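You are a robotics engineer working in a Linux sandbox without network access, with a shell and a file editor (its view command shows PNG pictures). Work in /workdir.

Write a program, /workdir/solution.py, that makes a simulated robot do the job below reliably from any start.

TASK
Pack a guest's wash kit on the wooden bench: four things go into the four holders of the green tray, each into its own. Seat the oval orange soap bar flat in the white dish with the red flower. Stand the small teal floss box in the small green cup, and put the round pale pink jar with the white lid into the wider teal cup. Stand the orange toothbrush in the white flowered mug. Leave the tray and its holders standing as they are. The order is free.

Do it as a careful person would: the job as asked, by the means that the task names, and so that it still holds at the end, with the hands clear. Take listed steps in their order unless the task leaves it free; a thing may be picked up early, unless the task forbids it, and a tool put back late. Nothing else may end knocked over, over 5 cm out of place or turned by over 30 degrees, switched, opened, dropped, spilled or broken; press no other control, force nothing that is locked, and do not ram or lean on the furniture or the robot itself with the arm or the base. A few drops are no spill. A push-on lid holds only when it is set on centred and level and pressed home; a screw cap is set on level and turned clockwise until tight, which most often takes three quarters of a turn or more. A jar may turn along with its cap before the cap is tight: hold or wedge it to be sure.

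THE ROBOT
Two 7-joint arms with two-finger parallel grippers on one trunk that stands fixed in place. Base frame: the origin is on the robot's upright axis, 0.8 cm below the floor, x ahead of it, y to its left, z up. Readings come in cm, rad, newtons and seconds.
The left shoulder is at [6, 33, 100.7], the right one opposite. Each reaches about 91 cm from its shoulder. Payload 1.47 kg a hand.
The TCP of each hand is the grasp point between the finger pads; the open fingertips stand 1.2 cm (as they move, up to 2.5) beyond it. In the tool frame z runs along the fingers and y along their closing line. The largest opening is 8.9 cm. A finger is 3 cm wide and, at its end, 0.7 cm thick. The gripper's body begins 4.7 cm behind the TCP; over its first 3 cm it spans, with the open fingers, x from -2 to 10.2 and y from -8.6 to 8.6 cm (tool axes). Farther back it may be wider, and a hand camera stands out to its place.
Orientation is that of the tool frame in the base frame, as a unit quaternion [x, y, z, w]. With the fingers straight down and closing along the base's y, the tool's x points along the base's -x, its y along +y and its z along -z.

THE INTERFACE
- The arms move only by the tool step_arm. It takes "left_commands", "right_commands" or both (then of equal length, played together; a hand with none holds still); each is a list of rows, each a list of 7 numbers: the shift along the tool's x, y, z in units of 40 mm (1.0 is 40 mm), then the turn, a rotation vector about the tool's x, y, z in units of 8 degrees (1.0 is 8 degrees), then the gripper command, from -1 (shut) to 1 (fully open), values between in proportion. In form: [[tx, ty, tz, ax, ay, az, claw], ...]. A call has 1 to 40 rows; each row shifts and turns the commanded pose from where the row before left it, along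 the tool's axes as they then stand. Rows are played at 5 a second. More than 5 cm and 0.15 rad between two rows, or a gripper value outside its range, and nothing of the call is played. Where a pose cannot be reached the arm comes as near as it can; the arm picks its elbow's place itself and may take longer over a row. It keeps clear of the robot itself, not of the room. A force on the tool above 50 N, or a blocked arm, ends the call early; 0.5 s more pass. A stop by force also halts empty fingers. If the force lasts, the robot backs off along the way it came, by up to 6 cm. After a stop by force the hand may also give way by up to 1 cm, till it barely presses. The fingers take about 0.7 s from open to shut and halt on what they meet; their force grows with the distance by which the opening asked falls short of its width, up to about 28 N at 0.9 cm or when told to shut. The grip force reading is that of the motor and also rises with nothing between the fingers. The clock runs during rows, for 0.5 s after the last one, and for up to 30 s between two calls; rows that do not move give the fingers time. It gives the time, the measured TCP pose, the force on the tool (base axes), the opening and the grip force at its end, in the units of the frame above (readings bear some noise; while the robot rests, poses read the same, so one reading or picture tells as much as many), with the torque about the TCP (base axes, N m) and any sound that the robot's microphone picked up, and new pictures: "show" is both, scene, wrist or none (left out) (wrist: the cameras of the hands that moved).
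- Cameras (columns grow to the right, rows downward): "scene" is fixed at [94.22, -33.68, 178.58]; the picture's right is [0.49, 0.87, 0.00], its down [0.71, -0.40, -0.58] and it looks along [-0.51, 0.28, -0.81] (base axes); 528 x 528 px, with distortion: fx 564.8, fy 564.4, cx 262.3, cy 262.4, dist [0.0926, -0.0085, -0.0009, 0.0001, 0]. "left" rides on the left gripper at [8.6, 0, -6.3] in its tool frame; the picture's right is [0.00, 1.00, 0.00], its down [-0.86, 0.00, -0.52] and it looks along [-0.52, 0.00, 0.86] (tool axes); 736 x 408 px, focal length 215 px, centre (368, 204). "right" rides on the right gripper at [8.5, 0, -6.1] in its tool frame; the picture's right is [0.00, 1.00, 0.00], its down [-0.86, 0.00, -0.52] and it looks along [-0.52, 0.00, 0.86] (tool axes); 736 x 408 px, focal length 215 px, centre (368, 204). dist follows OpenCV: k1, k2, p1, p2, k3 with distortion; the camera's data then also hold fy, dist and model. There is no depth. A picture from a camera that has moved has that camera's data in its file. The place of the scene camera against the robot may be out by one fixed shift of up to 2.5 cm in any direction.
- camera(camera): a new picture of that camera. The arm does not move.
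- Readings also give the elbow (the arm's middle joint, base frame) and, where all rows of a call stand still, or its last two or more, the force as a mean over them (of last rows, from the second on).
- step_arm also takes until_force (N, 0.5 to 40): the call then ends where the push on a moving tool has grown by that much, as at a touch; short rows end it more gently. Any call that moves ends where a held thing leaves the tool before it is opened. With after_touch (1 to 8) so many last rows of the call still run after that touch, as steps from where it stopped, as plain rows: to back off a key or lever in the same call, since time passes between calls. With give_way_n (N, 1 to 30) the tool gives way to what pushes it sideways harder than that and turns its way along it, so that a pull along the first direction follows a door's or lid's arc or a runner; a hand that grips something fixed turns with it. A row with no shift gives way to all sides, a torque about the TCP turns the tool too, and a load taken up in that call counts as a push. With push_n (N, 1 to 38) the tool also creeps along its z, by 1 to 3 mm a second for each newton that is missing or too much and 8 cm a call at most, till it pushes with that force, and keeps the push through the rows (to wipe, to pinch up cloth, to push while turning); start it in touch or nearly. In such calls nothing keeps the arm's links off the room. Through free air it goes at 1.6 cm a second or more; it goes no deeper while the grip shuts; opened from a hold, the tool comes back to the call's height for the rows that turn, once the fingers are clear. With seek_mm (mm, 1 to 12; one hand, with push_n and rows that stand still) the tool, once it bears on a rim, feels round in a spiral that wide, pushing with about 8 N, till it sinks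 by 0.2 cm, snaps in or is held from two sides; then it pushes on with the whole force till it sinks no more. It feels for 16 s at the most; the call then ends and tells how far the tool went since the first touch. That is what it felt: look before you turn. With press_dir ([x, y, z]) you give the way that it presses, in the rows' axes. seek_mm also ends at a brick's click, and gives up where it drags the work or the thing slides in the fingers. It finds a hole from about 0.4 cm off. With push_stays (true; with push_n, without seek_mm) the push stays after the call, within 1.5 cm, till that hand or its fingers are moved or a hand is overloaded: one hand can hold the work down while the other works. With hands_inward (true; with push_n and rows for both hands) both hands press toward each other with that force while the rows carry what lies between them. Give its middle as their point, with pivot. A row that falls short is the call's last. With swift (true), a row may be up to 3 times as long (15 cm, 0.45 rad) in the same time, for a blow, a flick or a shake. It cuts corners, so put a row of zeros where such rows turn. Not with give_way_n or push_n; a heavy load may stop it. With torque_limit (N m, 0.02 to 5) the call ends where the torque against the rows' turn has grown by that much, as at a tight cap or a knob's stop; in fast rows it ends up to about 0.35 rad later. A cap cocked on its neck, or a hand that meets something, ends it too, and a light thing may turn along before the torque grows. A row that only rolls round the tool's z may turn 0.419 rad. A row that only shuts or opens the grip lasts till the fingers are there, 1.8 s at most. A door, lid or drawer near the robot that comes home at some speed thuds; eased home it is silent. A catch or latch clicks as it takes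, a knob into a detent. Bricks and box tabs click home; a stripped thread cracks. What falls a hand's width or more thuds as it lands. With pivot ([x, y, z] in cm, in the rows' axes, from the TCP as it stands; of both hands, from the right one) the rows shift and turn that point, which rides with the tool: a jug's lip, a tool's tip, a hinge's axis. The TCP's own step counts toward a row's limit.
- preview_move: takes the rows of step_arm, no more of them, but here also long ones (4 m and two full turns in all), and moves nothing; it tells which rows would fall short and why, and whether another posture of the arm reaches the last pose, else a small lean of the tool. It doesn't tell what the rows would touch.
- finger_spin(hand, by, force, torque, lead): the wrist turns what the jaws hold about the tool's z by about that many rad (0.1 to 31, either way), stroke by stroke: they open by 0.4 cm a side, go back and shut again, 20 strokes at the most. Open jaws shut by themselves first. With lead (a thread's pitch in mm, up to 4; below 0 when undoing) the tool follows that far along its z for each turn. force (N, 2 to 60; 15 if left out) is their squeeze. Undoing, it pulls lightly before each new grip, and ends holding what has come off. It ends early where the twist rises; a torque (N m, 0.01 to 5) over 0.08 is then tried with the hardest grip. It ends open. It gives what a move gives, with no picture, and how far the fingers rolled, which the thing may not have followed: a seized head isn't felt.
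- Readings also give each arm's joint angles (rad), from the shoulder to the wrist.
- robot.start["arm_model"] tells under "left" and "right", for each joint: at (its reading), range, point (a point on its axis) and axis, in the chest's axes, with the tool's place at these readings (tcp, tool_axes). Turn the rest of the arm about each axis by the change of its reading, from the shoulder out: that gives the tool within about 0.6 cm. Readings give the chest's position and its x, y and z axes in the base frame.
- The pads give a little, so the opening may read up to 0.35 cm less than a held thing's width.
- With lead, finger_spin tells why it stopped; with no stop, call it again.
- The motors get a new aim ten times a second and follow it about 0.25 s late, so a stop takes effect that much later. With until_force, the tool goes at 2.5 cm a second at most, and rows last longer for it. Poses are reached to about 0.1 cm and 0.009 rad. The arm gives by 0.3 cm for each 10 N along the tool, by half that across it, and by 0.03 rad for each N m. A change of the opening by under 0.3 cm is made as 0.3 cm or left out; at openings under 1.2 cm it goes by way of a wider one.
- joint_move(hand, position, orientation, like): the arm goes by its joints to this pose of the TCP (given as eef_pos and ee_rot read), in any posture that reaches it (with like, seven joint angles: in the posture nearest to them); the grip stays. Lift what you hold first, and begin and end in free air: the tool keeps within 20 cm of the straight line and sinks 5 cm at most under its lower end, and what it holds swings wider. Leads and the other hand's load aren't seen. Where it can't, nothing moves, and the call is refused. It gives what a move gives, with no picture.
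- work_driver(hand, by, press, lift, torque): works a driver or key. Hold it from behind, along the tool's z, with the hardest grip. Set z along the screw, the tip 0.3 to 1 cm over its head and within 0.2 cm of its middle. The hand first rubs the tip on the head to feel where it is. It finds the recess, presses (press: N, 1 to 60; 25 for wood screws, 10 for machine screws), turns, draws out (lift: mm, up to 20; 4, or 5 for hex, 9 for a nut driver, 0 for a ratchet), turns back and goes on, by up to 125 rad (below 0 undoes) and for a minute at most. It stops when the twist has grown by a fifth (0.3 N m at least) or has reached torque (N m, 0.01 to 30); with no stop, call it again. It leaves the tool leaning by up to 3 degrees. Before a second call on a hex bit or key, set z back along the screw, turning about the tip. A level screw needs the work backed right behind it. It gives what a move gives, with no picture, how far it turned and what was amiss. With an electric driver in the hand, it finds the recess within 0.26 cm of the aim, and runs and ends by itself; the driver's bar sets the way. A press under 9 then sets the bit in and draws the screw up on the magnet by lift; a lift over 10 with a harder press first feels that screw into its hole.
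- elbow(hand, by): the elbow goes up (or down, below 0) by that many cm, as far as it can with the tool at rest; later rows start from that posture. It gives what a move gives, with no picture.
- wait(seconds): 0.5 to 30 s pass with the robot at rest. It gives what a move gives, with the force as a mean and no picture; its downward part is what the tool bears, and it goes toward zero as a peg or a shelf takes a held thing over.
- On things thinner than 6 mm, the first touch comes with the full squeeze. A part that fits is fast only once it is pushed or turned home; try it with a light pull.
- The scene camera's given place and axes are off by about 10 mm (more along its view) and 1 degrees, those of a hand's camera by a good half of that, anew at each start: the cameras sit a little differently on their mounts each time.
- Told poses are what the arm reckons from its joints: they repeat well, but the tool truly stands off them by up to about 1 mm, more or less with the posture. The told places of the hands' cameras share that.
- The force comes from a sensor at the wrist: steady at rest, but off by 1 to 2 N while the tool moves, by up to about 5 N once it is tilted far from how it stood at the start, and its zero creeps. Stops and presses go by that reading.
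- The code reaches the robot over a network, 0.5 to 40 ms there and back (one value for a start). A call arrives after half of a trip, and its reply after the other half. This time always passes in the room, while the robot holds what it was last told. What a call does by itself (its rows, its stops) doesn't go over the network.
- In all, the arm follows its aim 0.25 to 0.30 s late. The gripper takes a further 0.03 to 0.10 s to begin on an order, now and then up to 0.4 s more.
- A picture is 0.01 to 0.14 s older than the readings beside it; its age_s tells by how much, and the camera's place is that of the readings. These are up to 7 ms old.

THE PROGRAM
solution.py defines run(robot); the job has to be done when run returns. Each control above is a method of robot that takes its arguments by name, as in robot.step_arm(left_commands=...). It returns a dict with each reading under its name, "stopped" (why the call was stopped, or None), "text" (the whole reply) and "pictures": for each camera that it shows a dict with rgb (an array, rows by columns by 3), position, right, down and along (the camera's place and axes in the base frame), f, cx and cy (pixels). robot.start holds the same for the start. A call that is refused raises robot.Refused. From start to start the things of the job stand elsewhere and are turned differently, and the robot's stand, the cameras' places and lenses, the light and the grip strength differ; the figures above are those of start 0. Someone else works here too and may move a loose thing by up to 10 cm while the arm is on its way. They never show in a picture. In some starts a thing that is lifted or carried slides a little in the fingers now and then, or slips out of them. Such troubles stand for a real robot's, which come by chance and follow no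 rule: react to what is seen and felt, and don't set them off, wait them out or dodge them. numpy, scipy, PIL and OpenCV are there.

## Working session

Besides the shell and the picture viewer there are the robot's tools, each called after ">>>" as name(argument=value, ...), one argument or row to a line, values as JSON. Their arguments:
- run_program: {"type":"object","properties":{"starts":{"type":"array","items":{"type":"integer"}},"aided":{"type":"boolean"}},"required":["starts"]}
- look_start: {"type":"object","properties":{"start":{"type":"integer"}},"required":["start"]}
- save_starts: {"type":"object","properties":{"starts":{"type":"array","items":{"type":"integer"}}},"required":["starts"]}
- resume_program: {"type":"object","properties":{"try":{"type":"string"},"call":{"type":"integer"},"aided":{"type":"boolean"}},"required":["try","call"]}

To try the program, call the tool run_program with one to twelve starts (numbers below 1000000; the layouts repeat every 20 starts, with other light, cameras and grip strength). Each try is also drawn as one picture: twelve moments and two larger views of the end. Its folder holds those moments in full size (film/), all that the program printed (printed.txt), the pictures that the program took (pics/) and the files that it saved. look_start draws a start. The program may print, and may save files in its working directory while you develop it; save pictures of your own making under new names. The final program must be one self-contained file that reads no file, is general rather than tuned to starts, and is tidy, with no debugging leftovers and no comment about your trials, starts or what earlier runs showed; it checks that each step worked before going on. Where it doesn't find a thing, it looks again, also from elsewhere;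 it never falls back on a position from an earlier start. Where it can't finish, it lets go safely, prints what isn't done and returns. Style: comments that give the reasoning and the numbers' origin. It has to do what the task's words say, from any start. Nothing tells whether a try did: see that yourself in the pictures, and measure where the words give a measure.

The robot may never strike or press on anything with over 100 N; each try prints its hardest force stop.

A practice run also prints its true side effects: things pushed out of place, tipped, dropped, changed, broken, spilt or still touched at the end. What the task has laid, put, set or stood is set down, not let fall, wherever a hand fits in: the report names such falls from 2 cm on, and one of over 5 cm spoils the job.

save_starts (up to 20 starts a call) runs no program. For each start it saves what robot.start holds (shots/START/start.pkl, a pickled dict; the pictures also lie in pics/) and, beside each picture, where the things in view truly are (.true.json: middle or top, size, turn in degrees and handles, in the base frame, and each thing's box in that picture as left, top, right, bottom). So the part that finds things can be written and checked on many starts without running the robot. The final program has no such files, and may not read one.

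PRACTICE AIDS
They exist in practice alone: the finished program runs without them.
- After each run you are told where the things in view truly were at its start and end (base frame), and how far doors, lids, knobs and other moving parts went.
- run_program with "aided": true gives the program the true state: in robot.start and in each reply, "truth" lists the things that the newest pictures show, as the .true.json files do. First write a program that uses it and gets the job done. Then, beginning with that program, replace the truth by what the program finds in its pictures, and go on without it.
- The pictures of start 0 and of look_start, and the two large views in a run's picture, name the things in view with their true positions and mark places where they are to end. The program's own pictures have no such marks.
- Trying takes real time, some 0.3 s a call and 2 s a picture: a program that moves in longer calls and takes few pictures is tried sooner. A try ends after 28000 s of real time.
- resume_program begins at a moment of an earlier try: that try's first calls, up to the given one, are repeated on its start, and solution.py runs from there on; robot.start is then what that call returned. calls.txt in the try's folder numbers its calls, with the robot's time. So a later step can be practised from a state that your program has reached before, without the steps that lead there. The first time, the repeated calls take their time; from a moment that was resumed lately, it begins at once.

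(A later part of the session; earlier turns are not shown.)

>>> run_program(
  starts=[500,521,542,563,584,605,626,647,668,689],
)

```text
start 500: the program ran to its end; ended at 302 s after 184 calls; force stops 0; side effects: none; picture: runs/038_start500/film.png
truly, at the start (base frame, cm): dental floss box middle [54.7, -34.1, 88.3], turned 118.0 degrees; dosing cup top [50.9, -10.0, 86.8], turned -96.0 degrees; honey soap bar middle [54.3, 33.8, 87.4], turned -28.0 degrees; flower dish top [53.1, 2.3, 86.9], turned -6.0 degrees; lip balm jar middle [53.3, 20.4, 87.8], turned -96.0 degrees; mixing cup middle [63.1, 2.3, 89.8], turned -96.0 degrees; toothbrush middle [48.7, -43.3, 86.7], turned 30.0 degrees; rose mug top [60.8, -11.0, 86.9], turned -96.0 degrees; lip balm jar lid middle [53.3, 20.4, 89.3], turned -96.0 degrees; flowered soap dish middle [53.1, 2.3, 87.5], turned -6.0 degrees; dosing cup middle [50.9, -10.0, 89.3], turned -96.0 degrees; peg tray middle [57.1, -3.1, 88.9], turned -96.0 degrees; flowered tooth mug middle [60.8, -11.0, 91.6], turned -96.0 degrees
truly, at the end (base frame, cm): dental floss box middle [50.9, -10.0, 89.3], turned -135.0 degrees; dosing cup top [50.9, -10.0, 86.8], turned -96.0 degrees; honey soap bar middle [53.2, 2.4, 88.4], turned -97.0 degrees; flower dish top [53.1, 2.3, 86.9], turned -6.0 degrees; mixing cup middle [63.1, 2.3, 89.8], turned -96.0 degrees; toothbrush middle [62.4, -10.6, 95.9], turned 19.0 degrees; rose mug top [60.8, -11.0, 86.9], turned -96.0 degrees; toothbrush middle [56.3, 45.4, 86.5], turned -96.0 degrees; dosing cup middle [50.9, -10.0, 89.3], turned -96.0 degrees; flowered tooth mug middle [60.8, -11.0, 91.6], turned -96.0 degrees; wax spatula middle [75.7, -38.6,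 86.1], turned -100.0 degrees; flowered soap dish middle [53.1, 2.3, 87.5], turned -6.0 degrees; blush brush middle [78.9, -46.9, 87.3], turned -91.0 degrees; lip balm jar lid middle [63.1, 2.3, 90.2], turned -110.0 degrees; rinsing beaker middle [78.1, -24.3, 90.9], turned -96.0 degrees; comb middle [81.3, 36.7, 86.1], turned -101.0 degrees
truly, parts that move: left bench top drawer slides from 0 (shut) to 343 (open) mm: 0 at the start, 0 to 0 on the way, 0 at the end; battery tester switch turns from -7 (shut) to 7 (open) degrees: -7 at the start, -7 to -7 on the way, -7 at the end; right bench top drawer slides from 0 (shut) to 343 (open) mm: 0 at the start, 0 to 0 on the way, 0 at the end
The toothbrush: it is no longer where it was seen.
Done: the jar is in the teal cup.
Done: the soap bar is in the flowered dish.
Done: the floss box is in the green cup.
Done: the toothbrush is in the flowered mug.

start 521: the program ran to its end; ended at 299 s after 177 calls; force stops 0; side effects: none; picture: runs/038_start521/film.png
truly, at the start (base frame, cm): dental floss box middle [69.9, -17.3, 87.7], turned 163.0 degrees; dosing cup top [49.8, -1.9, 86.2], turned -91.0 degrees; honey soap bar middle [44.0, 43.0, 86.8], turned 90.0 degrees; flower dish top [51.1, 10.5, 86.3], turned -1.0 degrees; lip balm jar middle [50.0, 28.6, 87.2], turned -91.0 degrees; mixing cup middle [61.1, 11.3, 89.2], turned -91.0 degrees; toothbrush middle [60.8, -34.2, 86.1], turned -148.0 degrees; rose mug top [59.8, -2.2, 86.3], turned -91.0 degrees; lip balm jar lid middle [50.0, 28.6, 88.7], turned -91.0 degrees; flowered soap dish middle [51.1, 10.5, 86.9], turned -1.0 degrees; dosing cup middle [49.8, -1.9, 88.7], turned -91.0 degrees; peg tray middle [55.5, 5.4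, 88.3], turned -91.0 degrees; flowered tooth mug middle [59.8, -2.2, 91.0], turned -91.0 degrees
truly, at the end (base frame, cm): dental floss box middle [49.7, -2.0, 88.7], turned 45.0 degrees; dosing cup top [49.8, -2.1, 86.2], turned -92.0 degrees; honey soap bar middle [51.1, 10.4, 87.8], turned 87.0 degrees; flower dish top [51.1, 10.5, 86.3], turned -1.0 degrees; lip balm jar middle [61.3, 11.5, 88.1], turned -100.0 degrees; mixing cup middle [61.3, 11.4, 89.2], turned -92.0 degrees; toothbrush middle [59.5, -0.5, 95.2], turned 105.0 degrees; rose mug top [59.8, -2.2, 86.3], turned -91.0 degrees; toothbrush middle [51.2, 53.7, 85.9], turned -91.0 degrees; dosing cup middle [49.8, -2.1, 88.7], turned -92.0 degrees; flowered tooth mug middle [59.8, -2.2, 91.0], turned -91.0 degrees; flowered soap dish middle [51.1, 10.5, 86.9], turned -1.0 degrees; lip balm jar lid middle [61.3, 11.5, 89.6], turned -100.0 degrees; comb middle [76.7, 46.9, 85.5], turned -96.0 degrees; wax spatula middle [76.7, -28.6, 85.5], turned -95.0 degrees; open tin of wood wax middle [72.8, 61.5, 86.4], turned -91.0 degrees
truly, parts that move: left bench top drawer slides from 0 (shut) to 343 (open) mm: 0 at the start, 0 to 0 on the way, 0 at the end; battery tester switch turns from -7 (shut) to 7 (open) degrees: -7 at the start, -7 to -7 on the way, -7 at the end
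The soap bar: it is no longer where it was seen.
Done: the jar is in the teal cup.
Done: the soap bar is in the flowered dish.
Done: the floss box is in the green cup.
Done: the toothbrush is in the flowered mug.

start 542: the program ran to its end; ended at 416 s after 242 calls; force stops 0; side effects: none; picture: runs/038_start542/film.png
truly, at the start (base frame, cm): dental floss box middle [58.9, -33.2, 87.6], turned -158.0 degrees; dosing cup top [64.1, -1.7, 86.1], turned -88.0 degrees; honey soap bar middle [65.0, 42.7, 86.7], turned 94.0 degrees; flower dish top [64.8, 10.8, 86.2], turned 2.0 degrees; lip balm jar middle [62.8, 28.8, 87.1], turned -88.0 degrees; mixing cup middle [74.7, 12.1, 89.1], turned -88.0 degrees; toothbrush middle [74.2, -31.6, 86.0], turned -115.0 degrees; rose mug top [74.1, -1.4, 86.2], turned -88.0 degrees; lip balm jar lid middle [62.8, 28.8, 88.6], turned -88.0 degrees; flowered soap dish middle [64.8, 10.8, 86.8], turned 2.0 degrees
truly, at the end (base frame, cm): dental floss box middle [64.1, -1.8, 88.5], turned -104.0 degrees; dosing cup top [64.1, -1.8, 86.1], turned -88.0 degrees; honey soap bar middle [64.7, 10.9, 87.7], turned 90.0 degrees; flower dish top [64.8, 10.8, 86.2], turned 2.0 degrees; mixing cup middle [74.7, 12.0, 89.1], turned -88.0 degrees; toothbrush middle [76.0, -1.9, 95.1], turned 2.0 degrees; rose mug top [74.1, -1.4, 86.2], turned -88.0 degrees; toothbrush middle [62.6, 54.0, 85.8], turned -88.0 degrees; dosing cup middle [64.1, -1.8, 88.6], turned -88.0 degrees; flowered tooth mug middle [74.1, -1.4, 90.9], turned -88.0 degrees; comb middle [88.4, 48.5, 85.4], turned -93.0 degrees; open tin of wood wax middle [83.8, 62.9, 86.3], turned -88.0 degrees; flowered soap dish middle [64.8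, 10.8, 86.8], turned 2.0 degrees; lip balm jar lid middle [74.7, 11.9, 89.5], turned -80.0 degrees; left bench top drawer middle [73.7, 61.1, 72.8], slid to 0.0 (shut 0.0, open 34.3); wax spatula middle [92.3, -26.9, 85.4], turned -92.0 degrees
truly, parts that move: left bench top drawer slides from 0 (shut) to 343 (open) mm: 0 at the start, 0 to 0 on the way, 0 at the end; battery tester switch turns from -7 (shut) to 7 (open) degrees: -7 at the start, -7 to -7 on the way, -7 at the end
The toothbrush: it slipped from the fingers.
The toothbrush: it slipped from the fingers.
The toothbrush: it did not come to rest where it should.
Done: the jar is in the teal cup.
Done: the soap bar is in the flowered dish.
Done: the floss box is in the green cup.
Done: the toothbrush is in the flowered mug.

start 563: the program ran to its end; ended at 284 s after 167 calls; force stops 0; side effects: none; picture: runs/038_start563/film.png
truly, at the start (base frame, cm): dental floss box middle [68.2, -22.4, 88.4], turned -165.0 degrees; dosing cup top [55.8, -4.6, 86.9], turned -91.0 degrees; honey soap bar middle [76.9, 31.4, 87.5], turned -40.0 degrees; flower dish top [56.9, 7.8, 87.0], turned -1.0 degrees; lip balm jar middle [55.6, 25.9, 87.8], turned -91.0 degrees; mixing cup middle [66.9, 8.8, 89.9], turned -91.0 degrees; toothbrush middle [54.5, -34.6, 86.8], turned 148.0 degrees; rose mug top [65.8, -4.7, 87.0], turned -91.0 degrees; lip balm jar lid middle [55.6, 25.9, 89.3], turned -91.0 degrees; flowered soap dish middle [56.9, 7.8, 87.6], turned -1.0 degrees
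truly, at the end (base frame, cm): dental floss box middle [55.7, -4.6, 89.3], turned -135.0 degrees; dosing cup top [55.8, -4.6, 86.9], turned -91.0 degrees; honey soap bar middle [56.9, 8.0, 88.5], turned -91.0 degrees; flower dish top [56.9, 7.8, 87.0], turned -1.0 degrees; lip balm jar middle [67.1, 8.5, 88.7], turned -101.0 degrees; mixing cup middle [67.1, 8.5, 89.9], turned -91.0 degrees; toothbrush middle [67.0, -6.0, 95.9], turned -43.0 degrees; toothbrush middle [56.4, 51.1, 86.6], turned -91.0 degrees; dosing cup middle [55.8, -4.6, 89.4], turned -91.0 degrees; flowered tooth mug middle [65.8, -4.7, 91.6], turned -91.0 degrees; flowered soap dish middle [56.9, 7.8, 87.6], turned -1.0 degrees; comb middle [82.0, 44.6, 86.2], turned -96.0 degrees; open tin of wood wax middle [77.9, 59.2, 87.1], turned -91.0 degrees; lip balm jar lid middle [67.1, 8.5, 90.2], turned -101.0 degrees; wax spatula middle [83.1, -30.9, 86.1], turned -95.0 degrees; blush brush middle [86.9, -38.9, 87.4], turned -85.0 degrees
truly, parts that move: left bench top drawer slides from 0 (shut) to 343 (open) mm: 0 at the start, 0 to 0 on the way, 0 at the end; battery tester switch turns from -7 (shut) to 7 (open) degrees: -7 at the start, -7 to -7 on the way, -7 at the end; ultraviolet steriliser start button slides from 0 (shut) to 3 (open) mm: -0 at the start, -0 to -0 on the way, -0 at the end; battery tester bay spring contact slides from 0 (shut) to 3 (open) mm: -0 at the start, -0 to -0 on the way, -0 at the end
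Done: the jar is in the teal cup.
Done: the soap bar is in the flowered dish.
Done: the floss box is in the green cup.
Done: the toothbrush is in the flowered mug.

start 584: the program ran to its end; ended at 309 s after 182 calls; force stops 0; side effects: none; picture: runs/038_start584/film.png
truly, at the start (base frame, cm): dental floss box middle [43.6, -18.4, 88.0], turned 95.0 degrees; dosing cup top [49.6, -8.7, 86.5], turned -92.0 degrees; honey soap bar middle [58.4, 35.4, 87.1], turned 99.0 degrees; flower dish top [51.1, 3.8, 86.6], turned -2.0 degrees; lip balm jar middle [50.3, 21.8, 87.5], turned -92.0 degrees; mixing cup middle [61.1, 4.4, 89.6], turned -92.0 degrees; toothbrush middle [49.5, -27.8, 86.4], turned 97.0 degrees; rose mug top [59.6, -9.1, 86.6], turned -92.0 degrees; dosing cup middle [49.6, -8.7, 89.1], turned -92.0 degrees; lip balm jar lid middle [50.3, 21.8, 89.0], turned -92.0 degrees; flowered tooth mug middle [59.6, -9.1, 91.3], turned -92.0 degrees; peg tray middle [55.4, -1.4, 88.6], turned -92.0 degrees; flowered soap dish middle [51.1, 3.8, 87.2], turned -2.0 degrees
truly, at the end (base frame, cm): dental floss box middle [49.5, -8.6, 89.0], turned 45.0 degrees; dosing cup top [49.6, -8.6, 86.5], turned -92.0 degrees; honey soap bar middle [51.0, 3.7, 88.1], turned 88.0 degrees; flower dish top [51.1, 3.8, 86.6], turned -2.0 degrees; lip balm jar middle [61.1, 4.4, 88.4], turned -106.0 degrees; mixing cup middle [61.1, 4.4, 89.6], turned -92.0 degrees; toothbrush middle [61.1, -8.4, 95.6], turned 30.0 degrees; toothbrush middle [51.9, 47.0, 86.2], turned -92.0 degrees; dosing cup middle [49.6, -8.6, 89.1], turned -92.0 degrees; flowered tooth mug middle [59.6, -9.1, 91.3], turned -92.0 degrees; flowered soap dish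 middle [51.1, 3.8, 87.2], turned -2.0 degrees; wax spatula middle [76.0, -35.8, 85.8], turned -96.0 degrees; lip balm jar lid middle [61.1, 4.4, 89.9], turned -106.0 degrees; comb middle [77.3, 39.7, 85.8], turned -97.0 degrees; open tin of wood wax middle [73.6, 54.4, 86.7], turned -92.0 degrees; blush brush middle [79.6, -43.9, 87.0], turned -87.0 degrees
truly, parts that move: left bench top drawer slides from 0 (shut) to 343 (open) mm: 0 at the start, 0 to 0 on the way, 0 at the end; battery tester switch turns from -7 (shut) to 7 (open) degrees: -7 at the start, -7 to -7 on the way, -7 at the end; left bench second drawer slides from 0 (shut) to 343 (open) mm: 0 at the start, 0 to 0 on the way, 0 at the end
The soap bar: it is no longer where it was seen.
Done: the jar is in the teal cup.
Done: the soap bar is in the flowered dish.
Done: the floss box is in the green cup.
Done: the toothbrush is in the flowered mug.

start 605: the program ran to its end; ended at 278 s after 167 calls; force stops 0; side effects: none; picture: runs/038_start605/film.png
truly, at the start (base frame, cm): dental floss box middle [61.5, -28.1, 89.3], turned -23.0 degrees; dosing cup top [50.9, -5.3, 87.8], turned -94.0 degrees; honey soap bar middle [64.9, 34.7, 88.4], turned 56.0 degrees; flower dish top [52.7, 7.1, 87.9], turned -4.0 degrees; lip balm jar middle [52.3, 25.2, 88.7], turned -94.0 degrees; mixing cup middle [62.8, 7.5, 90.8], turned -94.0 degrees; toothbrush middle [53.4, -47.4, 87.7], turned -139.0 degrees; lip balm jar lid middle [52.3, 25.2, 90.2], turned -94.0 degrees; flowered soap dish middle [52.7, 7.1, 88.4], turned -4.0 degrees; dosing cup middle [50.9, -5.3, 90.3], turned -94.0 degrees; peg tray middle [56.9, 1.8, 89.9], turned -94.0 degrees; flowered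 tooth mug middle [60.9, -5.9, 92.5], turned -94.0 degrees
truly, at the end (base frame, cm): dental floss box middle [50.9, -5.2, 90.3], turned 45.0 degrees; dosing cup top [51.0, -5.2, 87.8], turned -94.0 degrees; honey soap bar middle [52.8, 7.3, 89.4], turned 85.0 degrees; flower dish top [52.7, 7.1, 87.9], turned -4.0 degrees; lip balm jar middle [62.7, 7.5, 89.6], turned -109.0 degrees; mixing cup middle [62.8, 7.5, 90.8], turned -94.0 degrees; toothbrush middle [61.7, -7.4, 96.8], turned -63.0 degrees; toothbrush middle [54.4, 50.3, 87.5], turned -94.0 degrees; dosing cup middle [51.0, -5.2, 90.3], turned -94.0 degrees; flowered tooth mug middle [60.9, -5.9, 92.5], turned -94.0 degrees; flowered soap dish middle [52.7, 7.1, 88.4], turned -4.0 degrees; wax spatula middle [76.8, -33.0, 87.0], turned -98.0 degrees; lip balm jar lid middle [62.7, 7.5, 91.1], turned -109.0 degrees; blush brush middle [80.2, -41.1, 88.2], turned -89.0 degrees; comb middle [79.7, 42.5, 87.1], turned -99.0 degrees; open tin of wood wax middle [76.4, 57.2, 88.0], turned -94.0 degrees
truly, parts that move: left bench top drawer slides from 0 (shut) to 343 (open) mm: 0 at the start, 0 to 0 on the way, 0 at the end; battery tester bay spring contact slides from 0 (shut) to 3 (open) mm: -0 at the start, -0 to -0 on the way, -0 at the end; battery tester switch turns from -7 (shut) to 7 (open) degrees: -7 at the start, -7 to -7 on the way, -7 at the end
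Done: the jar is in the teal cup.
Done: the soap bar is in the flowered dish.
Done: the floss box is in the green cup.
Done: the toothbrush is in the flowered mug.

start 626: the program ran to its end; ended at 292 s after 180 calls; force stops 0; side effects: none; picture: runs/038_start626/film.png
truly, at the start (base frame, cm): dental floss box middle [65.2, 9.0, 88.6], turned -138.0 degrees; dosing cup top [44.1, 35.5, 87.1], turned -49.0 degrees; honey soap bar middle [50.5, 69.3, 87.7], turned -68.0 degrees; flower dish top [36.7, 45.5, 87.2], turned 41.0 degrees; lip balm jar middle [23.7, 58.1, 88.0], turned -49.0 degrees; mixing cup middle [43.5, 52.9, 90.1], turned -49.0 degrees; toothbrush middle [65.0, 32.8, 87.0], turned 57.0 degrees; dosing cup middle [44.1, 35.5, 89.6], turned -49.0 degrees; flowered soap dish middle [36.7, 45.5, 87.8], turned 41.0 degrees; peg tray middle [43.3, 44.7, 89.2], turned -49.0 degrees; flowered tooth mug middle [51.7, 42.0, 91.8], turned -49.0 degrees; lip balm jar lid middle [23.7, 58.1, 89.5], turned -49.0 degrees
truly, at the end (base frame, cm): dental floss box middle [44.1, 35.5, 89.5], turned 180.0 degrees; dosing cup top [44.1, 35.5, 87.1], turned -49.0 degrees; honey soap bar middle [36.6, 45.7, 88.7], turned -51.0 degrees; flower dish top [36.7, 45.5, 87.2], turned 41.0 degrees; lip balm jar middle [44.1, 52.7, 88.9], turned 145.0 degrees; mixing cup middle [44.1, 52.7, 90.1], turned -48.0 degrees; toothbrush middle [50.5, 43.2, 96.2], turned 137.0 degrees; comb middle [31.0, 89.7, 86.4], turned -54.0 degrees; toothbrush middle [38.1, 94.8, 87.0], turned -46.0 degrees; open tin of wood wax middle [18.3, 97.8, 87.3], turned -49.0 degrees; waxing pad middle [26.2, 105.4, 87.7]; toothbrush middle [7.6, 77.5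, 86.8], turned -49.0 degrees; battery tester switch middle [53.9, 75.5, 88.6], turned to -7.0 degrees (shut -7.0, open 7.0); battery tester middle [54.9, 78.7, 87.8], turned -49.0 degrees; ultraviolet steriliser start button middle [51.0, 99.7, 88.4], slid to -0.0 (shut 0.0, open 0.3); battery middle [57.4, 69.6, 88.7], turned -49.0 degrees
truly, parts that move: left bench top drawer slides from 0 (shut) to 343 (open) mm: 0 at the start, 0 to 0 on the way, 0 at the end; battery tester switch turns from -7 (shut) to 7 (open) degrees: -7 at the start, -7 to -7 on the way, -7 at the end; battery tester bay spring contact slides from 0 (shut) to 3 (open) mm: -0 at the start, -0 to -0 on the way, -0 at the end; wax warmer dial turns from 0 (shut) to 180 (open) degrees: 0 at the start, 0 to 0 on the way, 0 at the end; right bench top drawer slides from 0 (shut) to 343 (open) mm: 0 at the start, 0 to 0 on the way, 0 at the end; ultraviolet steriliser start button slides from 0 (shut) to 3 (open) mm: -0 at the start, -0 to -0 on the way, -0 at the end
The jar: it slipped from the fingers.
Done: the jar is in the teal cup.
Done: the soap bar is in the flowered dish.
Done: the floss box is in the green cup.
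Done: the toothbrush is in the flowered mug.

start 647: the program ran to its end; ended at 330 s after 194 calls; force stops 0; side effects: none; picture: runs/038_start647/film.png
truly, at the start (base frame, cm): dental floss box middle [64.3, -13.2, 87.5], turned -133.0 degrees; dosing cup top [53.5, 0.9, 86.0], turned -85.0 degrees; honey soap bar middle [67.7, 30.4, 86.6], turned -131.0 degrees; flower dish top [53.4, 13.5, 86.1], turned 5.0 degrees; lip balm jar middle [50.4, 31.3, 86.9], turned -85.0 degrees; mixing cup middle [63.3, 15.3, 89.0], turned -85.0 degrees; toothbrush middle [51.4, -28.1, 85.9], turned 110.0 degrees; rose mug top [63.5, 1.8, 86.1], turned -85.0 degrees; lip balm jar lid middle [50.4, 31.3, 88.4], turned -85.0 degrees; flowered soap dish middle [53.4, 13.5, 86.7], turned 5.0 degrees; dosing cup middle [53.5, 0.9, 88.5], turned -85.0 degrees; peg tray middle [58.3, 8.9, 88.1], turned -85.0 degrees; flowered tooth mug middle [63.5, 1.8, 90.7], turned -85.0 degrees
truly, at the end (base frame, cm): dental floss box middle [53.5, 0.9, 88.4], turned -135.0 degrees; honey soap bar middle [53.4, 13.7, 87.6], turned 93.0 degrees; flower dish top [53.4, 13.5, 86.1], turned 5.0 degrees; lip balm jar middle [63.9, 15.5, 87.8], turned -104.0 degrees; mixing cup middle [63.9, 15.5, 89.0], turned -85.0 degrees; toothbrush middle [65.1, 2.2, 95.0], turned 11.0 degrees; toothbrush middle [48.7, 56.4, 85.7], turned -85.0 degrees; dosing cup middle [53.5, 0.9, 88.5], turned -85.0 degrees; comb middle [74.9, 52.4, 85.3], turned -90.0 degrees; open tin of wood wax middle [69.4, 66.5, 86.2], turned -85.0 degrees; flowered tooth mug middle [63.5, 1.8, 90.7], turned -85.0 degrees; flowered soap dish middle [53.4, 13.5, 86.7], turned 5.0 degrees; lip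 balm jar lid middle [63.9, 15.5, 89.3], turned -104.0 degrees; left bench top drawer middle [59.3, 64.2, 72.7], slid to 0.0 (shut 0.0, open 34.3)
truly, parts that move: left bench top drawer slides from 0 (shut) to 343 (open) mm: 0 at the start, 0 to 0 on the way, 0 at the end; battery tester switch turns from -7 (shut) to 7 (open) degrees: -7 at the start, -7 to -7 on the way, -7 at the end
The toothbrush: the fingers met something on their way down.
The toothbrush: it slipped from the fingers.
Done: the jar is in the teal cup.
Done: the soap bar is in the flowered dish.
Done: the floss box is in the green cup.
Done: the toothbrush is in the flowered mug.

start 668: the program ran to its end; ended at 309 s after 185 calls; force stops 0; side effects: none; picture: runs/038_start668/film.png
truly, at the start (base frame, cm): dental floss box middle [43.9, -19.8, 87.4], turned 67.0 degrees; dosing cup top [49.7, -4.8, 85.9], turned -90.0 degrees; honey soap bar middle [75.8, 25.9, 86.5], turned 164.0 degrees; flower dish top [50.8, 7.7, 86.0], turned 0.0 degrees; lip balm jar middle [49.5, 25.7, 86.9], turned -90.0 degrees; mixing cup middle [60.8, 8.6, 88.9], turned -90.0 degrees; toothbrush middle [53.5, -26.5, 85.8], turned 6.0 degrees; rose mug top [59.7, -4.8, 86.0], turned -90.0 degrees; lip balm jar lid middle [49.5, 25.7, 88.4], turned -90.0 degrees; dosing cup middle [49.7, -4.8, 88.4], turned -90.0 degrees; flowered soap dish middle [50.8, 7.7, 86.6], turned 0.0 degrees; flowered tooth mug middle [59.7, -4.8, 90.7], turned -90.0 degrees; peg tray middle [55.3, 2.7, 88.0], turned -90.0 degrees
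truly, at the end (base frame, cm): dental floss box middle [49.7, -4.6, 88.3], turned 45.0 degrees; dosing cup top [49.7, -4.7, 85.9], turned -90.0 degrees; honey soap bar middle [50.9, 7.7, 87.5], turned 87.0 degrees; flower dish top [50.8, 7.7, 86.0], turned 0.0 degrees; mixing cup middle [61.1, 8.7, 88.9], turned -89.0 degrees; toothbrush middle [61.2, -4.1, 95.0], turned 31.0 degrees; rose mug top [59.7, -4.8, 86.0], turned -90.0 degrees; toothbrush middle [50.2, 50.9, 85.6], turned -90.0 degrees; dosing cup middle [49.7, -4.7, 88.4], turned -90.0 degrees; flowered tooth mug middle [59.7, -4.8, 90.7], turned -90.0 degrees; flowered soap dish middle [50.8, 7.7, 86.6], turned 0.0 degrees; comb middle [75.8, 44.5, 85.2], turned -95.0 degrees; lip balm jar lid middle [61.1, 8.7, 89.3], turned -113.0 degrees; open tin of wood wax middle [71.7, 59.1, 86.1], turned -90.0 degrees; wax spatula middle [77.0, -31.0, 85.2], turned -94.0 degrees; blush brush middle [80.9, -39.0, 86.4], turned -85.0 degrees
truly, parts that move: left bench top drawer slides from 0 (shut) to 343 (open) mm: 0 at the start, 0 to 0 on the way, 0 at the end; battery tester bay spring contact slides from 0 (shut) to 3 (open) mm: -0 at the start, -0 to -0 on the way, -0 at the end; battery tester switch turns from -7 (shut) to 7 (open) degrees: -7 at the start, -7 to -7 on the way, -7 at the end; ultraviolet steriliser start button slides from 0 (shut) to 3 (open) mm: -0 at the start, -0 to -0 on the way, -0 at the end
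The toothbrush: it slipped from the fingers.
Done: the jar is in the teal cup.
Done: the soap bar is in the flowered dish.
Done: the floss box is in the green cup.
Done: the toothbrush is in the flowered mug.

start 689: the program ran to its end; ended at 292 s after 167 calls; force stops 0; side effects: none; picture: runs/038_start689/film.png
truly, at the start (base frame, cm): dental floss box middle [53.1, -20.8, 89.1], turned -68.0 degrees; dosing cup top [49.3, -2.9, 87.6], turned -88.0 degrees; honey soap bar middle [62.7, 52.4, 88.2], turned 155.0 degrees; flower dish top [49.9, 9.7, 87.7], turned 2.0 degrees; lip balm jar middle [47.7, 27.6, 88.5], turned -88.0 degrees; mixing cup middle [59.8, 11.1, 90.6], turned -88.0 degrees; toothbrush middle [50.4, -38.8, 87.5], turned 92.0 degrees; rose mug top [59.3, -2.5, 87.7], turned -88.0 degrees; lip balm jar lid middle [47.7, 27.6, 90.0], turned -88.0 degrees; flowered soap dish middle [49.9, 9.7, 88.2], turned 2.0 degrees; peg tray middle [54.5, 4.9, 89.7], turned -88.0 degrees; dosing cup middle [49.3, -2.9, 90.1], turned -88.0 degrees; flowered tooth mug middle [59.3, -2.5, 92.3], turned -88.0 degrees
truly, at the end (base frame, cm): dental floss box middle [49.5, -2.8, 90.0], turned 45.0 degrees; dosing cup top [49.4, -2.8, 87.6], turned -88.0 degrees; honey soap bar middle [49.9, 9.7, 89.2], turned -89.0 degrees; flower dish top [49.9, 9.7, 87.7], turned 2.0 degrees; mixing cup middle [60.3, 11.4, 90.6], turned -88.0 degrees; toothbrush middle [60.8, -1.7, 96.6], turned 32.0 degrees; rose mug top [59.3, -2.5, 87.7], turned -88.0 degrees; toothbrush middle [47.3, 52.8, 87.2], turned -88.0 degrees; dosing cup middle [49.4, -2.8, 90.1], turned -88.0 degrees; comb middle [73.2, 47.6, 86.9], turned -93.0 degrees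; flowered tooth mug middle [59.3, -2.5, 92.3], turned -88.0 degrees; open tin of wood wax middle [68.4, 61.9, 87.8], turned -88.0 degrees; flowered soap dish middle [49.9, 9.7, 88.2], turned 2.0 degrees; lip balm jar lid middle [60.3, 11.4, 90.9], turned -94.0 degrees; left bench top drawer middle [58.2, 60.0, 74.3], slid to 0.0 (shut 0.0, open 34.3); wax spatula middle [77.8, -27.8, 86.8], turned -92.0 degrees
truly, parts that move: left bench top drawer slides from 0 (shut) to 343 (open) mm: 0 at the start, 0 to 0 on the way, 0 at the end; battery tester switch turns from -7 (shut) to 7 (open) degrees: -7 at the start, -7 to -7 on the way, -7 at the end; ultraviolet steriliser start button slides from 0 (shut) to 3 (open) mm: -0 at the start, -0 to -0 on the way, -0 at the end; right bench top drawer slides from 0 (shut) to 343 (open) mm: 0 at the start, 0 to 0 on the way, 0 at the end
Done: the jar is in the teal cup.
Done: the soap bar is in the flowered dish.
Done: the floss box is in the green cup.
Done: the toothbrush is in the flowered mug.
```

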